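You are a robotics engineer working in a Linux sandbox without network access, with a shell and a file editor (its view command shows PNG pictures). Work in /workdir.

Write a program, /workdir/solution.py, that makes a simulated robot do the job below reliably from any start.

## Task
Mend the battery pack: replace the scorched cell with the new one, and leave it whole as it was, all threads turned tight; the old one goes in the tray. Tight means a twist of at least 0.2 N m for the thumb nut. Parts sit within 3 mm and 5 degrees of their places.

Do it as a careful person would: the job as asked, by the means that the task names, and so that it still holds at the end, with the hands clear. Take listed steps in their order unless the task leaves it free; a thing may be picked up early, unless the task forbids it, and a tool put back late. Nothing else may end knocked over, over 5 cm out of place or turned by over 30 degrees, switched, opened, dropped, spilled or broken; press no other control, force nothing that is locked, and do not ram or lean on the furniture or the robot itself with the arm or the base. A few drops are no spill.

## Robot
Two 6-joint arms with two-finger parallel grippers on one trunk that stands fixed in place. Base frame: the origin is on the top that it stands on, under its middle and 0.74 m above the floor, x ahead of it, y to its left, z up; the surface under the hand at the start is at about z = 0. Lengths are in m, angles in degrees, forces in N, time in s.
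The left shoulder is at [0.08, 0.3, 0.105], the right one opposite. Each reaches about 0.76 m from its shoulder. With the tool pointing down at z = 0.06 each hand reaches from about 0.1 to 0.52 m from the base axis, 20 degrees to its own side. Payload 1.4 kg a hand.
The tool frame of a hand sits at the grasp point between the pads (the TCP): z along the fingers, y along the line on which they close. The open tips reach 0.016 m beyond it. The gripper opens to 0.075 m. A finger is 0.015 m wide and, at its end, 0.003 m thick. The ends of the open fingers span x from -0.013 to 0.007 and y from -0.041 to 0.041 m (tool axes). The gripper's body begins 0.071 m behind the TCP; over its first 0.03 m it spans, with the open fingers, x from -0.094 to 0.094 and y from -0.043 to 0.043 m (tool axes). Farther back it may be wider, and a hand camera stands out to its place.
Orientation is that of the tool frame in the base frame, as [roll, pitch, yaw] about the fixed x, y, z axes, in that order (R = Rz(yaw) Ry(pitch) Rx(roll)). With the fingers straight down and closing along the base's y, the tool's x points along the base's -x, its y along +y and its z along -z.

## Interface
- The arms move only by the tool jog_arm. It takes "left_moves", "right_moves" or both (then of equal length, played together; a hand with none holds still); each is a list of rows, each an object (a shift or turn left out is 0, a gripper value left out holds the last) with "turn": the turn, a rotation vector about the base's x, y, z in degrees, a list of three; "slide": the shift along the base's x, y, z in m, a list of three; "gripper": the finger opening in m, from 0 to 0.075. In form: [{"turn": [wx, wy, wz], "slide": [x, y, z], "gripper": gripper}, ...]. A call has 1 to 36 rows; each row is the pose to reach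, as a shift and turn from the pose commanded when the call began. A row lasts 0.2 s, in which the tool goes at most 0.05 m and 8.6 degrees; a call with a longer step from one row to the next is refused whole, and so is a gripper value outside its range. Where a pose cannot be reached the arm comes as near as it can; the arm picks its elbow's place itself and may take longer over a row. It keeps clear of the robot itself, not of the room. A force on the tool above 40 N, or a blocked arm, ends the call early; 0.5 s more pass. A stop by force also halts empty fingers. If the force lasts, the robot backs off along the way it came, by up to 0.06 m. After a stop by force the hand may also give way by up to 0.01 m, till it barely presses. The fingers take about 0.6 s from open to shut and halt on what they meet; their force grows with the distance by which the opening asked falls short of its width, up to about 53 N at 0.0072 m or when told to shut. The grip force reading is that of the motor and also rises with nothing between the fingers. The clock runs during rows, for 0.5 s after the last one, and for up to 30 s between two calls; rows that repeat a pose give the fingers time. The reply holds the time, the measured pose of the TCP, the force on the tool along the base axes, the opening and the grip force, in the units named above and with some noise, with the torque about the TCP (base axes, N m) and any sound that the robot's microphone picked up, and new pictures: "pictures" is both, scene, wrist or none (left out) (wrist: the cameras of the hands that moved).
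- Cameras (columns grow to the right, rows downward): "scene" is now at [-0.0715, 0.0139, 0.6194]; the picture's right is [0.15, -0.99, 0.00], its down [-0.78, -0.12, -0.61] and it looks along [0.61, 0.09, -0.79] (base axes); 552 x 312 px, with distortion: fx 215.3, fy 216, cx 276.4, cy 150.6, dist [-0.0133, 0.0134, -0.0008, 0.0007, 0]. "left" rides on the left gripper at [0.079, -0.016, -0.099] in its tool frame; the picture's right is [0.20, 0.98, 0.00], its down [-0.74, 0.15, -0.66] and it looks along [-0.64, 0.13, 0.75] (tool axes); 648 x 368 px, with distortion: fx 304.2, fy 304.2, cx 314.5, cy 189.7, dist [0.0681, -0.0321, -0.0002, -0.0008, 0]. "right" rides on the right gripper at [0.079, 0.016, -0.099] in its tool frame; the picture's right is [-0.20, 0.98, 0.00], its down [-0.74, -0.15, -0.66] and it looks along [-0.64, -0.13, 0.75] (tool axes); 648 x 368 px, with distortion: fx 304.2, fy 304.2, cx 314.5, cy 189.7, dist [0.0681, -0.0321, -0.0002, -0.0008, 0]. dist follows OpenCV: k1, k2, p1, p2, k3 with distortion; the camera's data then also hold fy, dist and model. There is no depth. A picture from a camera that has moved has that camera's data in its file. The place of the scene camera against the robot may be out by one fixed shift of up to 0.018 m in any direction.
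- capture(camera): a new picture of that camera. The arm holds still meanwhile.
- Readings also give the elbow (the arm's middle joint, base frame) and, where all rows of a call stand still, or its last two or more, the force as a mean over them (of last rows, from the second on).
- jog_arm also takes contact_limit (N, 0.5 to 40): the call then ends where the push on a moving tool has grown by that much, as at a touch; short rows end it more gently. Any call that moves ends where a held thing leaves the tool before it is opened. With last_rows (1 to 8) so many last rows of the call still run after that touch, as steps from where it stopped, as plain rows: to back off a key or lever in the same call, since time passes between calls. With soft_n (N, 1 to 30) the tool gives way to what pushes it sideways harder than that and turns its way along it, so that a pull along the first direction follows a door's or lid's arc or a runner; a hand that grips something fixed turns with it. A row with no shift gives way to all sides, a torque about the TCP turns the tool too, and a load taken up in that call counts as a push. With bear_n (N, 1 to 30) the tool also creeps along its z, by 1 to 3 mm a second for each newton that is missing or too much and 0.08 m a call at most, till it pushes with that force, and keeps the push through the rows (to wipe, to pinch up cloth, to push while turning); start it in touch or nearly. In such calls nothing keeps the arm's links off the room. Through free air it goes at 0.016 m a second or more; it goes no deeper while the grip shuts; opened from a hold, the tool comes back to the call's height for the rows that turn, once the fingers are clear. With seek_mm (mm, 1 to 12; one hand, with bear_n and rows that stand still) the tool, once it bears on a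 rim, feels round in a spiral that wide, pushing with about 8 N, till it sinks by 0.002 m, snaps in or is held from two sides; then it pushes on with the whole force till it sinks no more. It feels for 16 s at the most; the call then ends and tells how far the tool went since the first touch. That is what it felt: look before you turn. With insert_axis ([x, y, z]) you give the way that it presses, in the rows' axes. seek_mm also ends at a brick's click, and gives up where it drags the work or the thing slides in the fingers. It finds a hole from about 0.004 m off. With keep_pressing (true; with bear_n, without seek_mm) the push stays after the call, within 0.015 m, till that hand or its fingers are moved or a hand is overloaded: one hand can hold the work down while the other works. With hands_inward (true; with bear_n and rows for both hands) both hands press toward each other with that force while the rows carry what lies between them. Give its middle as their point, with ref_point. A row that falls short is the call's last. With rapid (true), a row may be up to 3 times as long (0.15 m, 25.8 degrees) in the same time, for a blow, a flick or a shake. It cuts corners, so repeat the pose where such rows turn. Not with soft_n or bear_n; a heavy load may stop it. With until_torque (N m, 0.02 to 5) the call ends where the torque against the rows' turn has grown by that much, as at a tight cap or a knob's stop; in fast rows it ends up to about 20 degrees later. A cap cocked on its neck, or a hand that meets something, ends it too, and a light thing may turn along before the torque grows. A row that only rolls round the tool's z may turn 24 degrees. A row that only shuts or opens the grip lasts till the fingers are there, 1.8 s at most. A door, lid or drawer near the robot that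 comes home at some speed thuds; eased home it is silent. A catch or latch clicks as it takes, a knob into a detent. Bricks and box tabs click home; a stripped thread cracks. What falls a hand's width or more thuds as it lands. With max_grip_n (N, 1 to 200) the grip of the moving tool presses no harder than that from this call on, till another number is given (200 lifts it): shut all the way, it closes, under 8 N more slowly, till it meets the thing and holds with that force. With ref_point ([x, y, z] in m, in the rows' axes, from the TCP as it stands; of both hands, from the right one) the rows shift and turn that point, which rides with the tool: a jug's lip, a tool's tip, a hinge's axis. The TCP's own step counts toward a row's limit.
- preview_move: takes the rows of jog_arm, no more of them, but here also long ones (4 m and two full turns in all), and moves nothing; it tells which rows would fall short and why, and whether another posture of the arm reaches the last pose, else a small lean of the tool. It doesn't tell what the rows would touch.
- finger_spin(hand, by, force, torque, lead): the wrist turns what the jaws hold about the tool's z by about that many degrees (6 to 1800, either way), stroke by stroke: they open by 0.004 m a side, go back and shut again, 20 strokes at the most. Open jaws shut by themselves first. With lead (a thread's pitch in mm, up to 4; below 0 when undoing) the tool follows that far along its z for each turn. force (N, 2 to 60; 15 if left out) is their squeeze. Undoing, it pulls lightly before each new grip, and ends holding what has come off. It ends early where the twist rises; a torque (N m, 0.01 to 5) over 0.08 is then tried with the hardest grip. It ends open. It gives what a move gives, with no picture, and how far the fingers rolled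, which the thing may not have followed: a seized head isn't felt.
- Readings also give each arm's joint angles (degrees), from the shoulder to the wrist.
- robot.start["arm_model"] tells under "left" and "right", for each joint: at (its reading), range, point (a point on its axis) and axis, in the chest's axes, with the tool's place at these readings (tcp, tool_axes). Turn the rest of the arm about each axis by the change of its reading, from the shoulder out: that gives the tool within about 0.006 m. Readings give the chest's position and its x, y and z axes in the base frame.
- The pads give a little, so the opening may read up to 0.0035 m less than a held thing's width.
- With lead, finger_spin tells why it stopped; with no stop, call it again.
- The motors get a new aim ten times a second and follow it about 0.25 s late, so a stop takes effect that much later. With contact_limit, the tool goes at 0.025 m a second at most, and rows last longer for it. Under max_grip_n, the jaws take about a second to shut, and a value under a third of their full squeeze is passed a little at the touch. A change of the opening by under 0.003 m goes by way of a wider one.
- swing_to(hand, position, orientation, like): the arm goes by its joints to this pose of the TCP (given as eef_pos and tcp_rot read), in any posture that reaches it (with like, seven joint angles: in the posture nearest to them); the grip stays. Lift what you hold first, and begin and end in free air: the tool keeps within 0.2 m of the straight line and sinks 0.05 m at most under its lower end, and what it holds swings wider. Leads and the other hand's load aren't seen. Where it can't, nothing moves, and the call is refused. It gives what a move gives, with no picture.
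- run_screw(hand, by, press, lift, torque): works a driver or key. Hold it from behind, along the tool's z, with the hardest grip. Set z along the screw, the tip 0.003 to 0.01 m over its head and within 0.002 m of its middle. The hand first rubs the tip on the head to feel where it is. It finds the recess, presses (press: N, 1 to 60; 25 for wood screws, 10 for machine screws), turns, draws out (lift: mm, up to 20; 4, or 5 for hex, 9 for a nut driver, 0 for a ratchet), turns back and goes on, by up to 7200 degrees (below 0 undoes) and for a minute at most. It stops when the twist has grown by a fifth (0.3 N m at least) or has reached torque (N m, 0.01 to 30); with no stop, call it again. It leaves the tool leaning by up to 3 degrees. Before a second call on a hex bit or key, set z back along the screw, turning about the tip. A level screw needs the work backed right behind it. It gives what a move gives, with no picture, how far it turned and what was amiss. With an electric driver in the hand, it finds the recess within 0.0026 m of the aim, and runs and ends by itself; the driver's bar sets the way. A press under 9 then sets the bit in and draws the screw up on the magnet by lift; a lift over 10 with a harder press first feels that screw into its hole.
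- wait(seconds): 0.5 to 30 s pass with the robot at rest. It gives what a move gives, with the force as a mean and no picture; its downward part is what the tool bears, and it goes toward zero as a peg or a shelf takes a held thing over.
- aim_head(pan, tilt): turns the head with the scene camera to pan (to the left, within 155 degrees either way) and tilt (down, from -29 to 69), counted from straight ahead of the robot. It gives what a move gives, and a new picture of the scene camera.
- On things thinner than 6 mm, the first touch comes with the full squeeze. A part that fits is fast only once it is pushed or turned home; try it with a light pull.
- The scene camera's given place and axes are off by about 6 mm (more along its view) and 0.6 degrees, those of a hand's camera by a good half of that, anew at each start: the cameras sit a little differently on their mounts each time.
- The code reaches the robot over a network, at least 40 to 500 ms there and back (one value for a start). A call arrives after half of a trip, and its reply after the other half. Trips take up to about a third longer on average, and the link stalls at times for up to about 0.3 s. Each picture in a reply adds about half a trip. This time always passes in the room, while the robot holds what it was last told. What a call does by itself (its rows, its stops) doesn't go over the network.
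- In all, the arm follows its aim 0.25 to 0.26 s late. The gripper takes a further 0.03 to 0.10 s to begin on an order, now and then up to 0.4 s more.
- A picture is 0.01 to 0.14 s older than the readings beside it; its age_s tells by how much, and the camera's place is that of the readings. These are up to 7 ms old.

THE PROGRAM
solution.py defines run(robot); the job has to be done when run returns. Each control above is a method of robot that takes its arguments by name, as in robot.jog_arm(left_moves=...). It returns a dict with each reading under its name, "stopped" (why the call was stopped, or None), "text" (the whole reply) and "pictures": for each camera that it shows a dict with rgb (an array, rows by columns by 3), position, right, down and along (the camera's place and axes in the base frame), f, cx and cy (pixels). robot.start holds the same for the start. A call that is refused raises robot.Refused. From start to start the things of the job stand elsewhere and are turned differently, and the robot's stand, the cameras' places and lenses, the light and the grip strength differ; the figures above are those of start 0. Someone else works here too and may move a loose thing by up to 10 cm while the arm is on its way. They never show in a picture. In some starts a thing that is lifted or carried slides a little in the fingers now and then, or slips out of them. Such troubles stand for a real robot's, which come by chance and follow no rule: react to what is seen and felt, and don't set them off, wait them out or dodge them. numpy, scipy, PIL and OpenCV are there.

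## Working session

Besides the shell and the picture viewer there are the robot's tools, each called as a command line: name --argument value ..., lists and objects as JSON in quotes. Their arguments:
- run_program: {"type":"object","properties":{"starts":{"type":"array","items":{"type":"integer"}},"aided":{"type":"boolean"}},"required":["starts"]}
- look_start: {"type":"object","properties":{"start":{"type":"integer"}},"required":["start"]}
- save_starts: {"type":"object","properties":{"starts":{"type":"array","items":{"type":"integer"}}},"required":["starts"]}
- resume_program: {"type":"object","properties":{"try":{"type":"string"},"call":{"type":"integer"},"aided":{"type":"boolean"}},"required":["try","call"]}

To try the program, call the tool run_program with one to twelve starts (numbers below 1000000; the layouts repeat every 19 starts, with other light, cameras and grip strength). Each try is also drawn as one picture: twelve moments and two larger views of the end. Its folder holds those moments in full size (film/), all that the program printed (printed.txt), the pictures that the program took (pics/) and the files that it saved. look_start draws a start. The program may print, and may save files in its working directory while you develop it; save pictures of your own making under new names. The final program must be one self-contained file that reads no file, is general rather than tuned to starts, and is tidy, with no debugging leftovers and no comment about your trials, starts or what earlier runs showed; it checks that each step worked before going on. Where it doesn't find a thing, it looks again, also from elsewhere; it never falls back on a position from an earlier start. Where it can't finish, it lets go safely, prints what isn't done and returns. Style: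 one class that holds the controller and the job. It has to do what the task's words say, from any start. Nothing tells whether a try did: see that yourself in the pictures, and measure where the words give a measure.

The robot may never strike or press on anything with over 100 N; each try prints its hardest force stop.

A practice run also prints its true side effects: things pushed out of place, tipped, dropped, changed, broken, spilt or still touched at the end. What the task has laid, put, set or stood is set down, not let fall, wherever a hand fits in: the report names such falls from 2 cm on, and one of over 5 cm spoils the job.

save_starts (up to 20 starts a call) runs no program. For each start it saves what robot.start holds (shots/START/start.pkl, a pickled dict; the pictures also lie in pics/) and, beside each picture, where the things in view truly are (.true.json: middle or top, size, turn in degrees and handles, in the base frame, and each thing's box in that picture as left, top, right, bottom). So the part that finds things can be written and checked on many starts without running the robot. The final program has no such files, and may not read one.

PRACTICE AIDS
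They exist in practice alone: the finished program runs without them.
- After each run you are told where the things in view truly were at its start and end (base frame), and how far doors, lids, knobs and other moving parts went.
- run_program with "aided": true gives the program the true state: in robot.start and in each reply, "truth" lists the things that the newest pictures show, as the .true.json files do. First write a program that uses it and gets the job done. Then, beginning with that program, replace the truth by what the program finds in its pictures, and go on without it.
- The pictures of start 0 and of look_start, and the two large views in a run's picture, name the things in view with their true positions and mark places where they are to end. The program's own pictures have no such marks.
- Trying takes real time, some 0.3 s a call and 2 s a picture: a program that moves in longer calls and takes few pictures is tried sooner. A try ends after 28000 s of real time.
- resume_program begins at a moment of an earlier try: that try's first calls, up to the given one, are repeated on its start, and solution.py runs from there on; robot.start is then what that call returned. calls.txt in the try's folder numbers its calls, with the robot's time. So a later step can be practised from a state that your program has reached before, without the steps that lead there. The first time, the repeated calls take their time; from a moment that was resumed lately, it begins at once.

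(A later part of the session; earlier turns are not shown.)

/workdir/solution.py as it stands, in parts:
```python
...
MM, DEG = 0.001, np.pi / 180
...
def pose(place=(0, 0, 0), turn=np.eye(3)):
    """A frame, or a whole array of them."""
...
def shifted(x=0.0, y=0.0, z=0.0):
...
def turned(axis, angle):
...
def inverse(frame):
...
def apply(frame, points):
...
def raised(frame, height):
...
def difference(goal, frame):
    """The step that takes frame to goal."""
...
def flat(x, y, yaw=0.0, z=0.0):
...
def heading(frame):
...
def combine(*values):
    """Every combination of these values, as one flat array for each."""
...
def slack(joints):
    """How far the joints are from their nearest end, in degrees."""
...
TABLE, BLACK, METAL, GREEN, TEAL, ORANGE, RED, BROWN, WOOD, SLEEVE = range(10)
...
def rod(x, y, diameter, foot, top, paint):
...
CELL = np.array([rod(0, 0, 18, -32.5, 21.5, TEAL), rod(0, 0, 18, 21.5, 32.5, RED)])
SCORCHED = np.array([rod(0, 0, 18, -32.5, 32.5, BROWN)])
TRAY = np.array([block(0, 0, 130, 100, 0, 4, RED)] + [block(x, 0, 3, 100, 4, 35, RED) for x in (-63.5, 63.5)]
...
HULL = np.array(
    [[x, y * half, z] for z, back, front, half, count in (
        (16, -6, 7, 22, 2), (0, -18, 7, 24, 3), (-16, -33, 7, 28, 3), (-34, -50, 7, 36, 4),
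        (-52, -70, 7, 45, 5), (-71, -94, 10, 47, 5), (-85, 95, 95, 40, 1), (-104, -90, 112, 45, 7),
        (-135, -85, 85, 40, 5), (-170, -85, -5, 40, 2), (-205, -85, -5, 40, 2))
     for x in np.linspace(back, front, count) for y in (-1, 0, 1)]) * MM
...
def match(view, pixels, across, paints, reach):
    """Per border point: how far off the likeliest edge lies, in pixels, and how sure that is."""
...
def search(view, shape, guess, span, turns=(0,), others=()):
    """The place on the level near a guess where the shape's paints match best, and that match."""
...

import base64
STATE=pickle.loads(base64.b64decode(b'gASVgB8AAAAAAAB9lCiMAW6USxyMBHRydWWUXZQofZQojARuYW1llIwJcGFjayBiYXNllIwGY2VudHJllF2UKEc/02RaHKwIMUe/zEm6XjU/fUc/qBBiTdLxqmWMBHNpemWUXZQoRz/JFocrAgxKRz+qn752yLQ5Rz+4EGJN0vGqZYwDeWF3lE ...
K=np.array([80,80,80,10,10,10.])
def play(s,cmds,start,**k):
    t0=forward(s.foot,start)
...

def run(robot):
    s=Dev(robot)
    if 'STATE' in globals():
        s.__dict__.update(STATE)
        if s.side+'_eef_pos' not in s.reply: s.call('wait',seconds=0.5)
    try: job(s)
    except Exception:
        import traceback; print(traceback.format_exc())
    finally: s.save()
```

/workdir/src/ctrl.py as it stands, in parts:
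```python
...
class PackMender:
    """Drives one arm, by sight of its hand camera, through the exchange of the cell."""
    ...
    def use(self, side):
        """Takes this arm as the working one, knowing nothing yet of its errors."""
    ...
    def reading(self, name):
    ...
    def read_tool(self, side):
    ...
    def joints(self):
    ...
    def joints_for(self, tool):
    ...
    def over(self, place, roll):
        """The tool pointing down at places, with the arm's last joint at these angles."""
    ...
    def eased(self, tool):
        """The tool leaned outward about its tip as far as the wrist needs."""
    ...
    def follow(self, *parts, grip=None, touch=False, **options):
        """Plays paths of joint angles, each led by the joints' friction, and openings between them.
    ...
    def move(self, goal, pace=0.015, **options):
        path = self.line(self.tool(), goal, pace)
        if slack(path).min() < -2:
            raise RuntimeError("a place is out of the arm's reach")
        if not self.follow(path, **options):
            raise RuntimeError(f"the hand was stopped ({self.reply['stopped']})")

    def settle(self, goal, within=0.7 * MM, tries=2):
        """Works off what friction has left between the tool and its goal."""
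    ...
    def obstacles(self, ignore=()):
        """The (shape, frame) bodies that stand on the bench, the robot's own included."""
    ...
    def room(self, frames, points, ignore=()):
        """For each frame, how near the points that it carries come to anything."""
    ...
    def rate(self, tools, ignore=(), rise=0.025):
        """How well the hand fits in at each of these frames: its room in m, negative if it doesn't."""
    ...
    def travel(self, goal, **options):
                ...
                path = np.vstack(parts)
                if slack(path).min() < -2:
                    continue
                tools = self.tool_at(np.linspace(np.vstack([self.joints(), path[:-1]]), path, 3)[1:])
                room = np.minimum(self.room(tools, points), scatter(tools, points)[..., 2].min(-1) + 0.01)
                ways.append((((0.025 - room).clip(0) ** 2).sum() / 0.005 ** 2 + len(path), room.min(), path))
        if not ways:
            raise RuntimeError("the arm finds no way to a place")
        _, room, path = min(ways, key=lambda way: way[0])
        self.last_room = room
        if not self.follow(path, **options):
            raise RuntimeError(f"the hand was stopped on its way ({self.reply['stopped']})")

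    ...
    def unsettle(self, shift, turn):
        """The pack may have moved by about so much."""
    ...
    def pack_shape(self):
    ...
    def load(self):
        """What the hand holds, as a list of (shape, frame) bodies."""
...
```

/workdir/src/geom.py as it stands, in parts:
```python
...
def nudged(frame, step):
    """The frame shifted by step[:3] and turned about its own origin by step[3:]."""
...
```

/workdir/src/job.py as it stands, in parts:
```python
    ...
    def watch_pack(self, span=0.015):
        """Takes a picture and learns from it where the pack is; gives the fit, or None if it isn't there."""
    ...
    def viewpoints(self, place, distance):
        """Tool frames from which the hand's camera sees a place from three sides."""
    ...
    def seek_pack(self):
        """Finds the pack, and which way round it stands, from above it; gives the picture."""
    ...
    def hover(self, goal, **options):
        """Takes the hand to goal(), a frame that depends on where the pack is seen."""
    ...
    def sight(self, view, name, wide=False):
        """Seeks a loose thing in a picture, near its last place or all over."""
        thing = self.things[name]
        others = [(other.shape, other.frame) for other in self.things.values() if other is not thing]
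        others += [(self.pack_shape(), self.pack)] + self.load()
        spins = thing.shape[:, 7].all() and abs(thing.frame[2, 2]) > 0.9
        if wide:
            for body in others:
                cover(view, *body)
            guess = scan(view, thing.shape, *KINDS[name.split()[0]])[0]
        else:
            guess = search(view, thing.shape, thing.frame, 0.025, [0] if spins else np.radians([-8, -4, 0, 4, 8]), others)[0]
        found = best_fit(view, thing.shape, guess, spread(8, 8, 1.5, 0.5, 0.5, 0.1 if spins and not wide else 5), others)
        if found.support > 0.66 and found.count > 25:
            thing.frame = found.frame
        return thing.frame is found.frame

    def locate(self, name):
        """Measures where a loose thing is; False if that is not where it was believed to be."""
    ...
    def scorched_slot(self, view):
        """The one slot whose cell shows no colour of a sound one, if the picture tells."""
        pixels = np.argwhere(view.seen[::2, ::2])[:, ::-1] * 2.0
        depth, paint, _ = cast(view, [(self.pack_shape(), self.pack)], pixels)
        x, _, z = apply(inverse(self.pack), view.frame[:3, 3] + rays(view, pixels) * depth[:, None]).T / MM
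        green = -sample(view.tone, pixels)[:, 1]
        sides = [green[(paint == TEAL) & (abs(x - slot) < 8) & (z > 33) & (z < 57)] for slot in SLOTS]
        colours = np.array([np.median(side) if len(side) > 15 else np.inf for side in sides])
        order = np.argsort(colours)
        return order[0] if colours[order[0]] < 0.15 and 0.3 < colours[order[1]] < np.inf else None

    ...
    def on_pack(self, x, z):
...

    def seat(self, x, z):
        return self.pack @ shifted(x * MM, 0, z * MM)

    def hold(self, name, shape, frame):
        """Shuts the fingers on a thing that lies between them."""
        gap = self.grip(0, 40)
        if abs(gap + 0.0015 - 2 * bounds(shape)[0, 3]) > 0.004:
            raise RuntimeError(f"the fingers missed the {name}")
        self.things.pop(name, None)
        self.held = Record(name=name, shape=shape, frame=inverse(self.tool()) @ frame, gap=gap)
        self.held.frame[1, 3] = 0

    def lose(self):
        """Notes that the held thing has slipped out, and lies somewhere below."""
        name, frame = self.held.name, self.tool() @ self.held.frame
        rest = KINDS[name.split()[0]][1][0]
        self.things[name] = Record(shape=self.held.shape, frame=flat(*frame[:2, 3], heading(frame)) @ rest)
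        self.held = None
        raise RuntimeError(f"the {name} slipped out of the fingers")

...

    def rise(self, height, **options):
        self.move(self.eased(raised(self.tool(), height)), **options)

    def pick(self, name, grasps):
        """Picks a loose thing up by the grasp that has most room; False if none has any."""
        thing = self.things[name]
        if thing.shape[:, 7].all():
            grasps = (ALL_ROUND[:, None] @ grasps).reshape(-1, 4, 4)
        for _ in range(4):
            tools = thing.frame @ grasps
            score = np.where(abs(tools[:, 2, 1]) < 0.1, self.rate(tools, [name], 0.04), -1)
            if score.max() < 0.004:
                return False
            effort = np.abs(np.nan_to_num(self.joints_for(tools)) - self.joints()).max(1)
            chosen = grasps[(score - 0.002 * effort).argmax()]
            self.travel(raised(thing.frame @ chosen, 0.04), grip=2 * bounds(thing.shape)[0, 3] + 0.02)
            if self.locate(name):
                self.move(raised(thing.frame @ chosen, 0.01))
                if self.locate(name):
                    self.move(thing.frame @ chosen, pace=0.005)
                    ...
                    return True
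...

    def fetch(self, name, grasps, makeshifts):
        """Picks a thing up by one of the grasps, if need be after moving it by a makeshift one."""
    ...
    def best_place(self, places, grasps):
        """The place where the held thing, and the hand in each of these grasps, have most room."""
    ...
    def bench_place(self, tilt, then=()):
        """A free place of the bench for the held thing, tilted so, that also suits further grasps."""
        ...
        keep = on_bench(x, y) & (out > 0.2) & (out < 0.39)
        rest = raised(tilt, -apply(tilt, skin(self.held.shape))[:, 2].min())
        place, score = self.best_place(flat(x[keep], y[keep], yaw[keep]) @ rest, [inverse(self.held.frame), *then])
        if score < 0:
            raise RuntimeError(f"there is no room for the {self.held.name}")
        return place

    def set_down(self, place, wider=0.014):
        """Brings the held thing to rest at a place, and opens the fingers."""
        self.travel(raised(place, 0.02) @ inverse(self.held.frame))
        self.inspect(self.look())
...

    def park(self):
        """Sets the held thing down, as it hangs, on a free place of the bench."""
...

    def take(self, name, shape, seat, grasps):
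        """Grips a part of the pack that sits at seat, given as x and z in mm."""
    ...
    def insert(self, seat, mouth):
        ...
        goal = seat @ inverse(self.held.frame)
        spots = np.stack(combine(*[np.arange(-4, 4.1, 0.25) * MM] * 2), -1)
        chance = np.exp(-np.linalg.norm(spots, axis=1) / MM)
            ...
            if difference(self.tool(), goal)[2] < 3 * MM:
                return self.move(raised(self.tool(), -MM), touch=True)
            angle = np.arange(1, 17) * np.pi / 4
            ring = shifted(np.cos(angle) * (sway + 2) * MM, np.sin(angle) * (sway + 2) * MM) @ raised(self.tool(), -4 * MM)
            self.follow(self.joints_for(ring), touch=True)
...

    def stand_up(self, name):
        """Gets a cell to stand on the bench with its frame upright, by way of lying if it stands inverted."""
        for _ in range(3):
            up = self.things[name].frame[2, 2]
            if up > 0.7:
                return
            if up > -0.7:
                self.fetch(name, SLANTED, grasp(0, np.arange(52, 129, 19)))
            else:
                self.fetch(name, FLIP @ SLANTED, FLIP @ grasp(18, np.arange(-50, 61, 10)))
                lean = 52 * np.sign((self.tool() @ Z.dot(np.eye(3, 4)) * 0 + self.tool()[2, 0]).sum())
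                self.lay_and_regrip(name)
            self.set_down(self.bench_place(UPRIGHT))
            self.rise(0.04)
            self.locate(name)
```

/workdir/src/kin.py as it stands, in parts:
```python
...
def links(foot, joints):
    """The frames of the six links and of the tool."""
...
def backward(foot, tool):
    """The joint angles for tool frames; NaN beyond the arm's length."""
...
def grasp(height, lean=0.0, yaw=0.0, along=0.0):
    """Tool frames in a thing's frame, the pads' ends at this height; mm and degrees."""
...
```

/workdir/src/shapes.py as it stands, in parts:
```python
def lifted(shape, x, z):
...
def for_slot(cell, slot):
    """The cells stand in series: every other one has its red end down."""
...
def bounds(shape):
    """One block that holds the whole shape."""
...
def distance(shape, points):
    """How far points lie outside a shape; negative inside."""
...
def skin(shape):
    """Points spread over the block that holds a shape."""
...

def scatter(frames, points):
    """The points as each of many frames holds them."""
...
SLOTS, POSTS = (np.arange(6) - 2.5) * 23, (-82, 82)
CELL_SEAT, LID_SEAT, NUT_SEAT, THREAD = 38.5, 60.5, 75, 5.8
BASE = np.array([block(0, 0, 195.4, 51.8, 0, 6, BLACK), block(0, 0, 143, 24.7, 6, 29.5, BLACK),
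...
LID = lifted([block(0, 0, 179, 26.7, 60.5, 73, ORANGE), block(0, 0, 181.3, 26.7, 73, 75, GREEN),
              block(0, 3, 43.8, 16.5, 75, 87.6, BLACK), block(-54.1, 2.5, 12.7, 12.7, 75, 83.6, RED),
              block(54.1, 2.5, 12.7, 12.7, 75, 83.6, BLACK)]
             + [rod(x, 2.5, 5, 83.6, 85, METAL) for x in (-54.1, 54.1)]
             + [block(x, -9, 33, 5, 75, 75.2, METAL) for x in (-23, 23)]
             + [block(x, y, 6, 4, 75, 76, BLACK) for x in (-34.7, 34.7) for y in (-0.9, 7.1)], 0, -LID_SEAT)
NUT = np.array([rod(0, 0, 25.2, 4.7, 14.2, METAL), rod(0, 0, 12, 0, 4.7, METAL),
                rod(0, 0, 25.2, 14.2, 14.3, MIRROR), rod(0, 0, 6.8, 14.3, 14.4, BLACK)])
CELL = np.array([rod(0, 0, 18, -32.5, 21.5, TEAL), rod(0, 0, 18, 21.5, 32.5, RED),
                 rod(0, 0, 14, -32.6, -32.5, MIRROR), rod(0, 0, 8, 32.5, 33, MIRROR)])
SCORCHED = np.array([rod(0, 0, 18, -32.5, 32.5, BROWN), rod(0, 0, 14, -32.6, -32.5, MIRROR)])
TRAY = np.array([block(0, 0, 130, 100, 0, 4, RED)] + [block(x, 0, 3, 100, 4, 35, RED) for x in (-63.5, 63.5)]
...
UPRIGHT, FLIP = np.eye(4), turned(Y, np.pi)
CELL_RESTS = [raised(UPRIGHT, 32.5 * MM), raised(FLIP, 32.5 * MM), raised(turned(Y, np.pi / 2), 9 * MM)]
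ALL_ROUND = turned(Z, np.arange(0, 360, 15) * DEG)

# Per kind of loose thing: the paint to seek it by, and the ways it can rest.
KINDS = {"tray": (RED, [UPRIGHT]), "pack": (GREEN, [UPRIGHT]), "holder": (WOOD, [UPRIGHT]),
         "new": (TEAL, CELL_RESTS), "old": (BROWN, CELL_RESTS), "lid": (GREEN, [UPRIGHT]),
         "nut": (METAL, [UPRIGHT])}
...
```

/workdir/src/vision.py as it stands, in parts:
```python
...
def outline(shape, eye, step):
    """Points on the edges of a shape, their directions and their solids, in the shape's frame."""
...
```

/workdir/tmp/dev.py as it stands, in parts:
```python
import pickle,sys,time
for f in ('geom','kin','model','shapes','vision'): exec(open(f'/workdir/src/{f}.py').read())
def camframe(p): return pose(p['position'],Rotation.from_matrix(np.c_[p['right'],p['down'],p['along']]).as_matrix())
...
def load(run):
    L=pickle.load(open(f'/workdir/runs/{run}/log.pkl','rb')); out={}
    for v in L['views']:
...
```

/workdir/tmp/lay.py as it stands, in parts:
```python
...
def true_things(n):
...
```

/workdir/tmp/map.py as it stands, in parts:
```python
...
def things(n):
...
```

```bash
cd /workdir; python3 - <<'EOF'
s=open('src/job.py').read()
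s=s[:s.index("    def stand_up(self, name):")]
s+='''    def stand_up(self, name):
        """Gets a cell to stand on the bench with its frame upright; an inverted one is laid down on the way."""
        for _ in range(4):
            up = self.things[name].frame[2, 2]
            if up > 0.7:
                return
            if up > -0.7:
                self.fetch(name, grasp(8, [-52, 52]), grasp(0, np.arange(52, 129, 19)))
            else:
                self.fetch(name, grasp(-8, [-128, 128]), grasp(-18, np.arange(130, 241, 10)))
                self.change_ends(name)
            self.set_down(self.bench_place(UPRIGHT))
            self.rise(0.04)
            self.locate(name)
        raise RuntimeError(f"the {name} doesn't stay standing")

    def change_ends(self, name):
        """Lays the held cell down and, with the fingers close about it, swings over to its other end."""
        side = np.sign(self.tool()[2, 0])
        grasps = grasp(np.linspace(-8, 8, 13), side * np.linspace(128, 52, 13))
        self.set_down(self.bench_place(turned(Y, side * np.pi / 2), grasps[[6, 12]]), wider=0.01)
        cell = self.things[name]
        self.follow(self.joints_for(raised(cell.frame, MM) @ grasps))
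        self.sight(self.look(), name)
        self.settle(cell.frame @ grasps[-1], MM)
        self.hold(name, cell.shape, cell.frame)

    def beside_pack(self, tool):
        """The tool shifted out of the row, to the side where it has more room."""
        tools = pose(np.outer([-0.045, 0.045], self.pack[:3, 1])) @ tool
        return tools[self.rate(tools, ["pack"], 0).argmax()]

    def tray_place(self, tool):
        """The best place for a cell in the tray, if the hand gets there in this grasp."""
        x, y, yaw = combine(np.linspace(-0.04, 0.04, 5), np.linspace(-0.026, 0.026, 5), np.arange(0, 360, 15) * DEG)
        places = self.things["tray"].frame @ flat(x, y, yaw, 36.5 * MM)
        score = self.rate(places @ tool, rise=0.045).clip(None, 0.015) - 0.05 * np.hypot(x, y)
        return places[score.argmax()] if score.max() > 0.003 else None

    def discard_old_cell(self):
        name = "old cell"
        if name in self.fitted:
            self.take(name, SCORCHED, TOP_GRASPS)
            self.rise(0.032, pace=0.005)
            self.move(self.beside_pack(self.tool()), pace=0.008)
        else:
            self.locate(name)
            self.stand_up(name)
            self.fetch(name, TOP_GRASPS[:1], grasp(18, np.arange(-50, 61, 10)))
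        for _ in range(5):
            place = self.tray_place(inverse(self.held.frame))
            if place is None:
                fitting = [tool for tool in grasp(18, np.arange(20, 61, 10)) if self.tray_place(tool) is not None]
                if not fitting:
                    raise RuntimeError("the tray is out of reach")
                self.park()
                self.fetch(name, np.array(fitting[1:2] or fitting), TOP_GRASPS[:1])
                continue
            self.travel(raised(place, 0.045) @ inverse(self.held.frame))
            if self.locate("tray"):
                self.set_down(place, 0.045)
                return self.rise(0.04)
        raise RuntimeError("the tray doesn't stay where it is seen")

    def fit_new_cell(self):
        name = "new cell"
        if name in self.fitted:
            return
        self.stand_up(name)
        self.fetch(name, TOP_GRASPS[:1], grasp(18, np.arange(-50, 61, 10)))
        turns = turned(Z, np.array([0, np.pi]))
        turn = turns[slack(self.joints_for(raised(self.seat(name) @ turns, 0.03) @ TOP_GRASPS[0])).argmax()]
        self.hover(lambda: self.beside_pack(raised(self.seat(name) @ turn, 0.032) @ inverse(self.held.frame)))
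        self.move(raised(self.seat(name) @ turn, 0.032) @ inverse(self.held.frame), pace=0.008)
        self.watch_pack()
        self.insert(turn)
        self.rise(0.035)

    # ------------------------------------------------------------ the lid: contact board and spacer together

    def take_lid_off(self):
        if "lid" in self.fitted:
            self.take("lid", LID, LID_GRASPS)
            self.rise(0.04, pace=0.004)
            self.park()

    def fit_lid(self):
        if "lid" in self.fitted:
            return
        fitting = slack(self.joints_for(raised(self.seat("lid") @ LID_GRASPS, 0.04))) > 2
        self.fetch("lid", LID_GRASPS[fitting], grasp(5, *combine(np.arange(-20, 41, 10), [0, 180])))
        self.hover(lambda: self.beside_pack(raised(self.seat("lid"), 0.042) @ inverse(self.held.frame)))
        self.move(raised(self.seat("lid"), 0.04) @ inverse(self.held.frame), pace=0.008)
        self.watch_pack()
        self.insert(UPRIGHT)
        self.rise(0.035)

    # ------------------------------------------------------------ the nuts

    def at_nut(self, post, height, roll):
        """The tool round a nut that stands so many mm above its seat, with the last joint at roll degrees."""
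        return self.over(self.on_pack(POSTS[post], NUT_SEAT + 23.5 + height), roll * DEG)

    def reach_nut(self, post, height, roll):
        self.hover(lambda: self.at_nut(post, 20, roll), grip=0.034)
        self.move(self.at_nut(post, height, roll))
        self.settle(self.at_nut(post, height, roll), tries=1)

    def twirl(self, post, height, sense, push=0):
        """One stroke with the nut and back without it; sense 1 turns left, as in undoing."""
        share = np.cumsum([1, 2] + [3] * 7 + [2, 1]) / 27
        roll = sense * (110 - 220 * share)
        hump = max(0, 6 - height) * np.minimum(1, np.minimum(4 * share, 6 * (1 - share)))
        if not self.follow(0.022, self.joints_for(self.at_nut(post, height - push, roll)), 0.036,
                           self.joints_for(self.at_nut(post, height + hump, -roll)), rapid=True):
            raise RuntimeError(f"the hand was stopped at a nut ({self.reply['stopped']})")
        self.fitted[f"nut {post}"] = lifted(NUT, POSTS[post], NUT_SEAT + height)
        self.unsettle(0.001, 0.7)
        if not (self.watch_pack() or self.watch_pack(0.04)):
            raise RuntimeError("the pack has shifted under the hand")

    def take_nut_off(self, post):
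        name = f"nut {post}"
        if name not in self.fitted:
            return
        height = self.fitted[name][:, 4].min() / MM - NUT_SEAT
        self.reach_nut(post, height, 110)
        for _ in range(int(np.ceil((THREAD - height) / STROKE_RISE)) or 3):
            height = min(THREAD, height + STROKE_RISE)
            self.twirl(post, height, 1)
        self.hold(name, NUT, self.seat(name))
        self.rise(0.02, pace=0.005)
        self.watch_pack()
        self.park()

    def fit_nut(self, post):
        name = f"nut {post}"
        if name in self.fitted:
            return
        self.fetch(name, grasp(10.5)[None], grasp(10.5, np.arange(-30, 41, 10)))
        turns = turned(Z, np.pi * (1 - post) + np.radians([-40, 40, -90, 90, 180]))
        fitting = self.rate(raised(self.seat(name) @ turns, 0.02) @ grasp(10.5), ["pack"], 0.003) > 0.008
        turn = turns[fitting.argmax()]
        self.hover(lambda: raised(self.seat(name) @ turn, 0.02) @ inverse(self.held.frame))
        self.insert(turn)
        self.rise(0.015)

    # ------------------------------------------------------------ the job

    def get_bearings(self):
        """Finds everything, chooses the arm, learns its errors and sees which cell is scorched."""
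        self.survey()
        self.pack = self.surveyed["pack"].frame
        middle = sum(self.surveyed[name].frame[1, 3] for name in ("pack", "pack", "tray", "new cell"))
        self.use("left" if middle > 0 else "right")
        self.things = {name: Record(**vars(thing)) for name, thing in self.surveyed.items() if name != "pack"}
        self.look(calibrate=True)
        self.slot = self.scorched_slot(self.seek_pack())
        self.survey()
        error = (self.pack - self.surveyed["pack"].frame)[:3, 3]
        error *= np.linalg.norm(error) < 0.04
        self.things = {name: Record(shape=thing.shape, frame=pose(error) @ thing.frame)
                       for name, thing in self.surveyed.items() if name != "pack"}
        for tool in self.viewpoints(self.on_pack(0, 60), 0.08)[1:]:
            self.travel(tool)
            view = self.look(calibrate=True)
            found = self.fit_pack(view, self.pack, 0.025)
            if found.support > 0.6:
                self.register(view, found)
                self.slot = self.scorched_slot(view) if self.slot is None else self.slot
        if self.slot is None:
            raise RuntimeError("no cell can be told as the scorched one")
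        self.home = self.pack
        del self.fitted[f"cell {self.slot}"]
        self.fitted["old cell"] = lifted(SCORCHED, SLOTS[self.slot], CELL_SEAT)
        cell = self.things["new cell"]
        cell.shape, cell.frame = for_slot(CELL, self.slot), cell.frame @ turned(Y, np.pi * self.slot)

    def recover(self):
        """Gets the hand free and empty after a step has failed."""
        if self.held:
            self.rise(0.015)
            self.park()
        else:
            self.release(0.01)
            self.rise(0.04)

    def attempt(self, step, *arguments):
        for tries_left in (3, 2, 1, 0):
            try:
                if tries_left < 3:
                    self.recover()
                return step(*arguments)
            except RuntimeError as trouble:
                if not tries_left:
                    raise
                print(f"Trying again: {trouble}")
'''
s=s.replace('''    def seat(self, x, z):
        return self.pack @ shifted(x * MM, 0, z * MM)
''','''    def berth(self, name):
        """Where a part sits in the pack, as x and z, and how far above that it first catches; in mm."""
        if name.startswith("nut"):
            return POSTS[int(name[-1])], NUT_SEAT + THREAD, STUD_TOP - NUT_SEAT - THREAD
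        return (0, LID_SEAT, STUD_TOP - LID_SEAT) if name == "lid" else (SLOTS[self.slot], CELL_SEAT, SOCKET)

    def seat(self, name):
        return pose(self.on_pack(*self.berth(name)[:2]), self.pack[:3, :3])
''')
s=s.replace('''        self.things.pop(name, None)
''','''        self.things.pop(name, None)
        self.fitted.pop(name, None)
''')
a=s.index("    def lose(self):"); b=s.index("    def rise(self")
s=s[:a]+'''    def note_let_go(self):
        """Notes where the thing that has left the fingers will be: in its seat, or on the bench below."""
        name, shape, frame = self.held.name, self.held.shape, self.tool() @ self.held.frame
        x, z, mouth = self.berth(name)
        off = difference(frame, self.seat(name))[:3] / MM
        if np.hypot(*off[:2]) < 5 and off[2] < mouth - 2:
            self.fitted[name] = lifted(shape, x, z)
        else:
            self.things[name] = Record(shape=shape, frame=flat(*frame[:2, 3], heading(frame)) @ resting(shape, UPRIGHT))
        self.held = None

    def lose(self):
        name = self.held.name
        self.note_let_go()
        raise RuntimeError(f"the {name} slipped out of the fingers")

    def release(self, wider=0.012):
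        if self.held:
            self.note_let_go()
        self.grip(min(0.075, self.reading("finger_gap") + wider))

'''+s[b:]
a=s.index("        if thing.shape[:, 7].all():\n            grasps = (ALL"); b=s.index("            self.travel(raised(thing.frame @ chosen, 0.04)")
s=s[:a]+'''        spins = ALL_ROUND if thing.shape[:, 7].all() else ALL_ROUND[:1]
        for _ in range(4):
            tools = (thing.frame @ spins[:, None] @ grasps).reshape(-1, 4, 4)
            score = np.where(abs(tools[:, 2, 1]) < 0.1, self.rate(tools, [name], 0.04), -1)
            if score.max() < 0.004:
                return False
            effort = np.abs(np.nan_to_num(self.joints_for(tools)) - self.joints()).max(1)
            spin, number = divmod((score - 0.002 * effort).argmax(), len(grasps))
            thing.frame, chosen = thing.frame @ spins[spin], grasps[number]
'''+s[b:]
s=s.replace('''        rest = raised(tilt, -apply(tilt, skin(self.held.shape))[:, 2].min())
        place, score = self.best_place(flat(x[keep], y[keep], yaw[keep]) @ rest, [inverse(self.held.frame), *then])
''','''        places = flat(x[keep], y[keep], yaw[keep]) @ resting(self.held.shape, tilt)
        place, score = self.best_place(places, [inverse(self.held.frame), *then])
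''')
s=s.replace("def set_down(self, place, wider=0.014):","def set_down(self, place, height=0.02, wider=0.014):").replace("self.travel(raised(place, 0.02) @ inverse(self.held.frame))","self.travel(raised(place, height) @ inverse(self.held.frame))")
a=s.index("    def take(self, name"); b=s.index("        spots = np.stack(combine(*[np.arange(-4")
s=s[:a]+'''    def take(self, name, shape, grasps):
        """Grips a part that sits in the pack."""
        chosen = grasps[slack(self.joints_for(raised(self.seat(name) @ grasps, 0.035))).argmax()]
        self.hover(lambda: self.eased(raised(self.seat(name) @ chosen, 0.04)), grip=2 * bounds(shape)[0, 3] + 0.014)
        self.move(raised(self.seat(name) @ chosen, 0.004))
        self.watch_pack()
        self.settle(self.seat(name) @ chosen)
        self.hold(name, shape, self.seat(name))

    def insert(self, turn):
        """Feels the held part, turned so, down into its seat, trying the likeliest spots first, and lets it go."""
        goal = self.seat(self.held.name) @ turn @ inverse(self.held.frame)
        mouth = self.berth(self.held.name)[2] * MM
'''+s[b:]
s=s.replace('''                return self.move(raised(self.tool(), -MM), touch=True)
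''','''                self.move(raised(self.tool(), -MM), touch=True)
                return self.release()
''')
s=s.replace('''            guess = search(view, thing.shape, thing.frame, 0.025, [0] if spins else np.radians([-8, -4, 0, 4, 8]), others)[0]
''','''            turns = [0] if spins else np.radians([-8, -4, 0, 4, 8])
            guess = max((search(view, thing.shape, thing.frame @ end, 0.025, turns, others)
                         for end in (UPRIGHT, FLIP)[:1 + (name == "new cell")]), key=lambda match: match[1])[0]
''')
open('src/job.py','w').write(s)

s=open('src/shapes.py').read()
s=s.replace("CELL_SEAT, LID_SEAT, NUT_SEAT, THREAD = 38.5, 60.5, 75, 5.8","CELL_SEAT, LID_SEAT, NUT_SEAT, STUD_TOP, SOCKET, THREAD, STROKE_RISE = 38.5, 60.5, 75, 93.5, 23.5, 5.8, 0.6")
s=s.replace("SCORCHED = np.array([rod(0, 0, 18, -32.5, 32.5, BROWN), rod(0, 0, 14, -32.6, -32.5, MIRROR)])","SCORCHED = np.array([rod(0, 0, 18, -32.5, 32.5, BROWN)])")
s=s.replace('''def scatter(frames''','''def resting(shape, tilt):
    """The frame of a shape that rests on the bench at the origin, tilted so."""
    return raised(tilt, -apply(tilt, skin(shape))[:, 2].min())


def on_bench(x, y):
    """Whether places lie on the bench in front of the arms."""
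    return (x > 0.09) & (np.abs(y) < 0.28 + 0.3 * x)


def scatter(frames''')
s=s.replace('''# Per kind of loose''','''TOP_GRASPS = grasp(21.5, 0, np.array([0, 180]))
LID_GRASPS = grasp(5, 0, np.array([0, 180]), np.array([20, -20]))

# Per kind of loose''')
s=s.replace('"old": (BROWN, CELL_RESTS)','"old": (BROWN, CELL_RESTS[::2])')
open('src/shapes.py','w').write(s)
EOF
cat > src/devbase.py <<'EOF'


import pickle, time, os
np.set_printoptions(precision=2, suppress=True, linewidth=200)
def show(d): return np.r_[d[:3]*1000,np.degrees(d[3:])].round(1)
class Dev(PackMender):
    def __init__(s, robot):
        s.log=[]; s.views=[]; s.n=0; s.t0=time.time(); s.true=robot.start.get('truth',[])
        super().__init__(robot)
    def call(s, control, **k):
        r=super().call(control, **k); s.n+=1
        extra=[l for l in r['text'].split('\n') if l and not l.startswith(('left_','right_','chest','head','time_s','taken')) and 'joints allow' not in l and 'truth' not in l[:10]]
        if extra or r['stopped']: print('   !!',s.n,r['stopped'],[e[:160] for e in extra])
        s.log.append((s.n,control,k,{a:b for a,b in r.items() if a not in('pictures','text')}))
        if control=='capture': s.truth()
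        return r
    def tag(s): return '#%d t=%.0f r=%.0f'%(s.n,s.reply['time_s'],time.time()-s.t0)
    def st(s,tag=''):
        t=s.tool(); print(s.tag(),tag,'tool',(t[:3,3]*1000).round(1),'F',s.reading('contact_force'),s.reading('ft_torque'),'gap',s.reading('finger_gap'),s.reading('grasp_force'))
    def move(s,g,*a,**k):
        try: super().move(g,*a,**k)
        finally: print(s.tag(),'touch' if k.get('touch') else 'move',(g[:3,3]*1000).round(1),'miss',show(difference(g,s.tool())),'F',s.reading('contact_force'))
    def travel(s,g,**k):
        r=super().travel(g,**k); print(s.tag(),'travel to',(g[:3,3]*1000).round(),np.degrees(s.joints()).round(),'room %.0f'%(s.last_room*1000),'miss',show(difference(g,s.tool()))); return r
    def grip(s,*a,**k):
        r=super().grip(*a,**k); s.st('grip %.3f'%a[0]); return r
    def look(s,*a,**k):
        v=super().look(*a,**k); p=s.reply['pictures'][s.side]
        s.views.append(dict(n=s.n,pic={**p,'rgb':cv2.imencode('.png',p['rgb'])[1]},seen=np.packbits(v.seen),frame=v.frame.copy(),mount=s.mount.copy(),pack=s.pack,joints=s.joints(),gap=s.reading('finger_gap'),side=s.side,truth=s.reply.get('truth'),offsets=s.offsets.copy(),shift=s.shift.copy(),play=s.play.copy(),fitted=dict(s.fitted),things=pickle.loads(pickle.dumps(s.things)),held=pickle.loads(pickle.dumps(s.held))))
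        return v
    def truth(s):
        now=[(t['name'].split()[-1] if t['name']!='scorched cell' else 'old',*[int(round(c*1000)) for c in t['centre']],int(t['yaw']),int(t['tilt'])) for t in s.reply.get('truth',[]) if 'centre' in t]
        known=s.__dict__.setdefault('known',[])
        near=lambda a,b: a[0]==b[0] and max(abs(a[i]-b[i]) for i in(1,2,3,5))<2 and (abs(a[4]-b[4])<3 or a[0] in('cell','old'))
        new=[t for t in now if not any(near(t,k) for k in known)]; known[:]=[k for k in known if not any(k[0]==t[0] and abs(k[1]-t[1])+abs(k[2]-t[2])<12 for t in new)]+new
        if new: print('    truth',' '.join('%s(%d,%d,%d y%d t%d)'%t for t in new))
    def state(s): return {k:v for k,v in s.__dict__.items() if k not in('robot','reply','log','views','t0','marks')}
    def mark(s,name):
        s.__dict__.setdefault('marks',{})[name]=pickle.dumps(s.state()); print(s.tag(),'MARK',name)
    def save(s): s.mark('end'); pickle.dump(dict(log=s.log,views=s.views,marks=s.marks),open('log.pkl','wb'))
    def attempt(s,step,*a):
        s.mark(' '.join([step.__name__]+list(map(str,a)))); return super().attempt(step,*a)
    def register(s,v,f):
        d=show(difference(f.frame,s.pack)); super().register(v,f)
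        print(s.tag(),'pack %.2f'%f.support,f.count,d,'off',np.degrees(s.offsets[1:]).round(1),'at',(s.pack[:2,3]*1000).round(1),np.degrees(heading(s.pack)).round(1))
    def fit_pack(s,*a,**k):
        f=super().fit_pack(*a,**k)
        if f.support<=0.66: print(s.tag(),'pack poor %.2f'%f.support,f.count,show(difference(f.frame,s.pack)))
        return f
    def inspect(s,v):
        b=s.held.frame; f=super().inspect(v); print(s.tag(),'in hand',s.held.name,'%.2f'%f.support,f.count,show(difference(s.held.frame,b)),(s.held.frame[:3,3]*1000).round(1)); return f
    def sight(s,v,name,wide=False):
        b=s.things[name].frame; r=super().sight(v,name,wide); f=s.last_fit; print(s.tag(),'sight',name,'WIDE'*wide,r,'%.2f'%f.support,f.count,show(difference(f.frame,b)),'at',(f.frame[:3,3]*1000).round(1)); return r
    def survey(s):
        super().survey(); print(s.tag(),'survey',' '.join('%s %.2f (%d,%d y%d)'%(k,t.score,*t.frame[:2,3]*1000,heading(t.frame)/DEG) for k,t in s.surveyed.items()))
    def scorched_slot(s,v):
        r=super().scorched_slot(v); print('    slot',r,s.last_colours); return r
EOF
cat > tmp/mk.py <<'EOF'
# mk.py experiment.py [run dir, mark]
import sys,pickle,base64
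s=''.join(open(f'/workdir/src/{f}.py').read() for f in('geom','kin','model','shapes','vision','ctrl','job','devbase'))
def hook(old,new):
    global s
    assert old in s,old
    s=s.replace(old,new+old,1)
hook("        if not self.follow(path, **options):\n            raise RuntimeError(f\"the hand was stopped on","        self.last_room = min(ways, key=lambda way: way[0])[1]\n")
hook("        if found.support > 0.66 and found.count > 25:","        self.last_fit = found\n")
hook("        order = np.argsort(colours)","        self.last_colours = colours\n")
if len(sys.argv)>2:
    st=pickle.load(open(sys.argv[2]+'/log.pkl','rb'))['marks'][sys.argv[3]]
    s+='\nimport base64\nSTATE=pickle.loads(base64.b64decode(%r))\n'%base64.b64encode(st); print('resume at call',pickle.loads(st)['n'])
s+=open(sys.argv[1]).read()+'''
def run(robot):
    s=Dev(robot)
    if 'STATE' in globals():
        s.__dict__.update(STATE)
        if s.side+'_eef_pos' not in s.reply: s.call('wait',seconds=0.5)
    try: job(s)
    except Exception:
        import traceback; print(traceback.format_exc())
    finally: s.save()
'''
open('/workdir/solution.py','w').write(s)
EOF
sed -i '/self.last_room = room/d; s/_, room, path = min(ways, key=lambda way: way\[0\])/path = min(ways, key=lambda way: way[0])[2]/' src/ctrl.py
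cat > tmp/e6.py <<'EOF'
def job(s):
    s.get_bearings()
    s.attempt(s.bring_pack_near)
    s.attempt(s.stand_up,'new cell')
    for k in (0,1): s.attempt(s.take_nut_off,k)
    s.attempt(s.take_lid_off)
    s.attempt(s.discard_old_cell)
    s.attempt(s.fit_new_cell)
    s.attempt(s.fit_lid)
    for k in (0,1): s.attempt(s.fit_nut,k)
    if getattr(s,'fake',0): s.attempt(s.put_pack_back)
EOF
cat > tmp/fake.py <<'EOF'
# kinematic stand-in: perfect arm, perfect sight; reports the least room on the way
import pickle,sys,json,glob,copy,numpy as np,time
sys.path.insert(0,'/workdir/tmp')
G={}; exec(open('/workdir/solution.py').read(),G); globals().update({k:v for k,v in G.items() if k[:2]!='__'})
from map import things
exec('def true_things'+open('/workdir/tmp/lay.py').read().split('def true_things')[1].split('if __name__')[0])
class R:
    class Refused(Exception): pass
    def __init__(s,n):
        s.start=pickle.load(open(f'/workdir/shots/{n}/start.pkl','rb')); s.r=dict(s.start); s.width=0.024
    def jog_arm(s,**k):
        for h in('left','right'):
            if h+'_moves' in k:
                m=k[h+'_moves']; assert len(m)<=36
                s.r[h+'_eef_pos']=(np.array(s.r[h+'_eef_pos'])+m[-1]['slide']).tolist()
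                s.r[h+'_tcp_rot']=(Rotation.from_rotvec(m[-1]['turn'],degrees=True)*Rotation.from_euler('xyz',s.r[h+'_tcp_rot'],degrees=True)).as_euler('xyz',degrees=True).tolist()
                for r in m:
                    if 'gripper' in r: s.r[h+'_finger_gap']=r['gripper'] or s.width
                s.r['time_s']+=0.2*len(m)+0.7
        s.r['stopped']=None; s.r['text']=''; return dict(s.r)
    def capture(s,**k): s.r['stopped']=None; s.r['text']=''; return dict(s.r)
    def wait(s,**k): return s.capture()
n=int(sys.argv[1]); T=true_things(n); D=Dev; D.fake=1
ok=lambda f: Record(support=1.0,count=999,frame=f)
D.fit_pack=lambda s,v,*a,**k: ok(s.pack); D.save=lambda s:None; D.register=lambda s,*a:None; D.inspect=lambda s,v:None
D.look=lambda s,**k:None; D.sight=lambda s,*a,**k:True; D.scorched_slot=lambda s,v:3
def survey(s): s.surveyed={k:Record(shape=sh,frame=F,score=1) for k,(sh,F) in T.items()}
D.survey=survey
def hold(s,name,shape,frame):
    s.robot.width=2*bounds(shape)[0,3]-0.001; PackMender.hold(s,name,shape,frame); s.robot.width=0.025
D.hold=hold
run(R(n))
EOF
python3 tmp/mk.py tmp/e6.py; time python3 tmp/fake.py 0 | grep -v 'move \|touch\|grip' | cut -c1-150
```

```text
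#1 t=3 r=0 travel to [288.  35. 156.] [-50.   8.  89.  63.   2.  -4.] room 50 miss [-0.  0.  0.  0.  0.  0.]
#2 t=6 r=0 travel to [265. -27. 146.] [-60.  21.  74.  75.  17. -58.] room 48 miss [ 0.  0.  0. -0. -0.  0.]
#3 t=10 r=0 travel to [350.  58. 146.] [-38.  18.  78.  71. -16.  50.] room 35 miss [-0. -0.  0.  0.  0. -0.]
#3 t=10 r=0 MARK bring_pack_near
#4 t=15 r=1 travel to [350. -27. 118.] [ -43.   34.   62.   82.   -0. -103.] room 8 miss [ 0.  0. -0.  0.  0.  0.]
#12 t=30 r=1 MARK stand_up new cell
#13 t=36 r=1 travel to [464. 375.  86.] [ 33.  25. 107.  41. -52. -99.] room 6 miss [ 0.  0. -0.  0.  0. -0.]
#17 t=47 r=2 travel to [253. 289.  41.] [-24. -20. 142.  53.  38. -83.] room 21 miss [-0. -0.  0. -0. -0. -0.]
#24 t=63 r=2 travel to [256. 313.  72.] [-29. -23. 142.  60.  52. -89.] room 21 miss [-0.  0.  0.  0.  0.  0.]
#28 t=69 r=2 MARK take_nut_off 0
#30 t=78 r=2 travel to [311. 124. 119.] [-43.   4. 102.  74.   0. 110.] room -7 miss [ 0. -0. -0.  0.  0. -0.]
#54 t=184 r=3 travel to [180. 140.  44.] [-65. -10. 133.  57.  -0.  68.] room 15 miss [ 0. -0. -0. -0. -0. -0.]
#58 t=191 r=3 MARK take_nut_off 1
#59 t=194 r=3 travel to [229. -18. 119.] [-69.  15.  88.  76.  -0. 110.] room 9 miss [-0. -0.  0.  0. -0. -0.]
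#83 t=302 r=3 travel to [140. -80.  43.] [-78.  38.  73.  69.   0.   0.] room 15 miss [ 0. -0.  0. -0. -0. -0.]
#87 t=308 r=3 MARK take_lid_off
#88 t=314 r=3 travel to [280.  70. 118.] [-38.   8.  98.  75.   0. -98.] room 9 miss [-0.  0.  0. -0.  0. -0.]
#93 t=327 r=4 travel to [359. 373.  38.] [ 10.  19. 103.  59.   0.  30.] room 18 miss [-0. -0. -0. -0.  0.  0.]
#97 t=333 r=4 MARK discard_old_cell
#98 t=339 r=4 travel to [264.  43. 113.] [-58.  16.  88.  75.  -0.  62.] room 4 miss [ 0. -0.  0.  0.  0. -0.]
#104 t=353 r=4 travel to [415. 207. 116.] [-11.  30.  68.  82.   0. -29.] room 4 miss [ 0. -0.  0. -0. -0.  0.]
#105 t=355 r=4 travel to [415. 207. 116.] [-11.  30.  68.  82.   0. -29.] room 40 miss [ 0.  0.  0.  0. -0. -0.]
#109 t=363 r=4 MARK fit_new_cell
#110 t=365 r=4 travel to [260. 320. 108.] [  5.  -6. 114.  72.  -0.   5.] room 25 miss [ 0.  0. -0.  0.  0.  0.]
#114 t=375 r=5 travel to [225.  66. 105.] [-62.   8. 101.  71.  -0.  58.] room -3 miss [ 0. -0.  0. -0. -0.  0.]
#121 t=387 r=5 MARK fit_lid
#122 t=393 r=5 travel to [359. 373.  58.] [ 10.  18. 100.  63.  -0.  30.] room 4 miss [ 0. -0.  0.  0.  0.  0.]
#126 t=402 r=5 travel to [241.  93. 120.] [ -40.   -2.  107.   74.    0. -100.] room 11 miss [-0. -0.  0. -0. -0. -0.]
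#133 t=415 r=5 MARK fit_nut 0
#134 t=418 r=5 travel to [180. 140.  64.] [ -41.  -18.  134.   64.    0. -106.] room 8 miss [-0.  0.  0. -0.  0.  0.]
#138 t=427 r=5 travel to [311. 124. 124.] [-29.  13.  90.  77.   0. -49.] room 7 miss [ 0. -0. -0. -0.  0. -0.]
#144 t=436 r=5 MARK fit_nut 1
#145 t=441 r=5 travel to [140. -80.  64.] [-78.  37.  69.  74.  -0.   2.] room 13 miss [ 0. -0. -0. -0. -0.  0.]
#149 t=451 r=5 travel to [229. -18. 124.] [-69.  19.  83.  78.  -0.  91.] room 7 miss [ 0. -0.  0. -0. -0.  0.]
#155 t=460 r=5 MARK put_pack_back
#157 t=470 r=6 travel to [270.  53. 118.] [ -42.    9.   97.   75.    0. -102.] room 9 miss [ 0. -0.  0. -0. -0. -0.]
real	0m6.276s
user	0m5.705s
sys	0m0.553s
```

```bash
cd /workdir; python3 - <<'EOF'
s=open('tmp/fake.py').read()
s=s.replace("run(R(n))",'''orig=D.call
def call(s,control,**k):
    if control=='jog_arm' and s.side:
        t0=s.read_tool(s.side); rows=[np.zeros(6)]+[np.r_[r['slide'],np.radians(r['turn'])] for r in k[s.side+'_moves']]
        K=[nudged(t0,r) for r in rows]
        tools=np.array([nudged(a,difference(b,a)*u) for a,b in zip(K,K[1:]) for u in(.33,.67,1)])
        obs={n:(t.shape,t.frame) for n,t in s.things.items()}; obs['pack']=(s.pack_shape(),s.pack); o=s.obstacles(); obs['stand']=o[-2]; obs['idle']=o[-1]
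        fr=links(s.foot,backward(s.foot,tools)); P=np.array([f[:,:3,3] for f in fr[2:5]]); arm=np.concatenate([P[0]+(P[1]-P[0])*u for u in np.linspace(0,1,8)]+[P[2]])
        out=[]
        for n,(sh,F) in obs.items():
            for what,cloud,lim in (('hand',scatter(tools,HULL),0.004 if n in('pack','lid','new cell','old cell','nut 0','nut 1') else 0.012),('held',scatter(tools@s.held.frame,outline(s.held.shape,Z,0.01)[0]) if s.held else None,0.004),('arm',arm,0.05)):
                if cloud is None or (what=='arm' and n=='stand'): continue
                d=distance(sh,apply(inverse(F),cloud)).min()
                if d<lim and (len(rows)>3) and (n not in ('pack','lid','new cell','old cell','nut 0','nut 1') and not (n=='tray' and what=='held' and 'old' in s.held.name) or sys._getframe(2).f_code.co_name=='travel'): out.append('%s-%s %.0f'%(what,n,d*1000))
        if out: print('CLOSE #%d'%(s.n+1),sys._getframe(2).f_code.co_name,out)
    return orig(s,control,**k)
D.call=call
run(R(n))''')
open('tmp/fake.py','w').write(s)
EOF
cat > tmp/allfake.sh <<'EOF'
cd /workdir; mkdir -p tmp/fk
seq 0 18 | xargs -P2 -I{} sh -c 'OMP_NUM_THREADS=1 python3 tmp/fake.py {} > tmp/fk/{}.txt 2>&1'
for n in $(seq 0 18); do echo "== $n $(grep -c . tmp/fk/$n.txt) $(tail -n1 tmp/fk/$n.txt)"; awk '/MARK/{m=$5" "$6} /CLOSE|Trying|Error/{print "   ",m,$0}' tmp/fk/$n.txt | cut -c1-170 | head -${1:-8}; done
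EOF
time bash tmp/allfake.sh
```

```text
== 0 137 #165 t=485 r=8 move [350.  -27.  106.5] miss [ 0. -0. -0.  0.  0.  0.] F [-1.1, 0.2, -0.1]
    stand_up new CLOSE #13 travel ['hand-new cell 0']
    take_nut_off 0 CLOSE #29 travel ['hand-stand -6']
    fit_nut 0 CLOSE #138 travel ['held-pack 2']
    fit_nut 1 CLOSE #149 travel ['held-pack 2']
== 1 125 #156 t=479 r=8 MARK put_pack_back
    fit_nut 0 CLOSE #139 travel ['held-pack 3']
    fit_nut 1 CLOSE #150 travel ['held-pack 2']
== 2 135 #163 t=475 r=8 move [ 406.  -234.   106.5] miss [ 0. -0. -0. -0.  0. -0.] F [0.7, 0.4, 0.5]
    stand_up new CLOSE #21 change_ends ['hand-holder 11']
    fit_nut 0 CLOSE #137 travel ['held-pack 2']
    fit_nut 1 CLOSE #148 travel ['held-pack 3']
== 3 117 #145 t=441 r=7 MARK put_pack_back
    take_nut_off 0 CLOSE #19 travel ['hand-stand 10']
    fit_nut 0 CLOSE #127 travel ['held-pack 3']
    fit_nut 1 CLOSE #139 travel ['held-pack 2']
== 4 136 #165 t=491 r=8 move [ 426.  -246.   106.5] miss [ 0.  0.  0. -0. -0. -0.] F [0.0, 0.9, -1.0]
    stand_up new CLOSE #14 travel ['hand-new cell 3']
    stand_up new CLOSE #18 travel ['hand-stand -23']
    fit_nut 0 CLOSE #139 travel ['held-pack 3']
    fit_nut 1 CLOSE #150 travel ['held-pack 2']
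== 5 145 #172 t=485 r=8 move [277.   23.  106.5] miss [ 0. -0.  0.  0.  0.  0.] F [0.2, 0.3, 0.5]
    stand_up new CLOSE #13 travel ['hand-new cell -0']
    stand_up new CLOSE #24 travel ['hand-stand -4']
    fit_nut 0 CLOSE #146 travel ['held-pack 2']
    fit_nut 1 CLOSE #157 travel ['held-pack 2']
== 6 135 #168 t=494 r=9 move [ 423.  -157.   106.5] miss [ 0. -0.  0. -0.  0. -0.] F [-0.2, 0.5, -0.6]
    stand_up new CLOSE #13 travel ['hand-new cell 3']
    fit_nut 0 CLOSE #142 travel ['held-pack 2']
    fit_nut 1 CLOSE #153 travel ['held-pack 2']
== 7 134 #165 t=482 r=8 move [ 434.  -230.   106.5] miss [ 0. -0.  0. -0. -0.  0.] F [0.6, 1.0, -0.6]
    fit_nut 0 CLOSE #138 travel ['held-pack 2']
    fit_nut 1 CLOSE #150 travel ['held-pack 2']
== 8 137 #165 t=486 r=8 move [184.  -15.  106.5] miss [-0. -0. -0.  0.  0.  0.] F [0.6, -0.4, 0.7]
    stand_up new CLOSE #13 travel ['hand-new cell -1']
    take_nut_off 0 CLOSE #29 travel ['hand-stand 6']
    fit_nut 0 CLOSE #138 travel ['held-pack 3']
    fit_nut 1 CLOSE #149 travel ['held-pack 2']
== 9 136 #163 t=467 r=8 move [ 378.  -263.   106.5] miss [-0.  0.  0. -0.  0.  0.] F [-0.5, 0.4, 0.2]
    stand_up new CLOSE #24 travel ['hand-stand 4']
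    fit_nut 0 CLOSE #137 travel ['held-pack 3']
    fit_nut 1 CLOSE #148 travel ['held-pack 2']
== 10 118 #146 t=437 r=7 MARK put_pack_back
     CLOSE #3 travel ['hand-stand -14']
    fit_nut 0 CLOSE #129 travel ['held-pack 3']
    fit_nut 1 CLOSE #140 travel ['held-pack 2']
== 11 139 #162 t=473 r=8 move [ 447.6 -248.6  106.4] miss [-0.  0. -0.  0. -0.  0.] F [-0.8, -0.1, 0.5]
    stand_up new CLOSE #13 travel ['hand-new cell 1']
    stand_up new CLOSE #18 move ['hand-holder 5']
    stand_up new CLOSE #19 move ['hand-holder 5']
    stand_up new CLOSE #21 change_ends ['hand-tray 5', 'hand-holder 6']
    stand_up new CLOSE #23 travel ['hand-tray 6']
    fit_nut 0 CLOSE #136 travel ['held-pack 3']
    fit_nut 1 CLOSE #147 travel ['held-pack 2']
== 12 146 #173 t=498 r=9 move [261.  -36.5 106.4] miss [ 0. -0. -0.  0.  0. -0.] F [-0.4, -0.5, -0.1]
    stand_up new CLOSE #13 travel ['hand-new cell 4']
    discard_old_cell  CLOSE #109 travel ['hand-stand 11']
    fit_nut 0 CLOSE #147 travel ['held-pack 3']
    fit_nut 1 CLOSE #158 travel ['held-pack 2']
== 13 135 #171 t=526 r=9 move [ 455.  -243.   106.5] miss [ 0. -0.  0. -0.  0. -0.] F [-0.6, 0.4, -0.1]
    fit_nut 0 CLOSE #145 travel ['held-pack 2']
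    fit_nut 1 CLOSE #156 travel ['held-pack 2']
== 14 137 #166 t=487 r=8 move [ 437.6 -196.5  106.4] miss [0. 0. 0. 0. 0. 0.] F [0.4, -0.6, 0.1]
    stand_up new CLOSE #13 travel ['hand-new cell 2']
    take_nut_off 0 CLOSE #29 travel ['hand-stand 11']
    fit_nut 0 CLOSE #140 travel ['held-pack 3']
    fit_nut 1 CLOSE #151 travel ['held-pack 2']
== 15 122 #147 t=457 r=7 MARK put_pack_back
     CLOSE #3 travel ['hand-stand -3']
    stand_up new CLOSE #9 move ['hand-holder 9']
    stand_up new CLOSE #10 move ['hand-holder 12']
    stand_up new CLOSE #12 change_ends ['hand-tray 10']
    stand_up new CLOSE #13 move ['hand-tray 12']
    fit_nut 0 CLOSE #130 travel ['held-pack 3']
    fit_nut 1 CLOSE #141 travel ['held-pack 2']
== 16 119 #144 t=446 r=7 MARK put_pack_back
     CLOSE #2 travel ['hand-stand 7']
     CLOSE #3 travel ['hand-stand -15']
    stand_up new CLOSE #4 travel ['hand-new cell 0']
    fit_nut 0 CLOSE #127 travel ['held-pack 3']
    fit_nut 1 CLOSE #138 travel ['held-pack 3']
== 17 146 #173 t=499 r=9 move [ 385.  -178.   106.5] miss [ 0.  0.  0.  0.  0. -0.] F [0.2, -0.4, -0.1]
    stand_up new CLOSE #13 travel ['hand-new cell 2']
    stand_up new CLOSE #17 travel ['hand-stand 0']
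    fit_nut 0 CLOSE #147 travel ['held-pack 2']
    fit_nut 1 CLOSE #158 travel ['held-pack 3']
== 18 145 #175 t=531 r=9 move [333.9 -51.4 105.2] miss [-0.  0.  0.  0.  0. -0.] F [-0.3, -0.8, 0.6]
    discard_old_cell  CLOSE #109 travel ['hand-stand -7']
    fit_nut 0 CLOSE #148 travel ['held-pack 3']
    fit_nut 1 CLOSE #159 travel ['held-pack 2']
real	1m23.713s
user	2m27.773s
sys	0m8.991s
```

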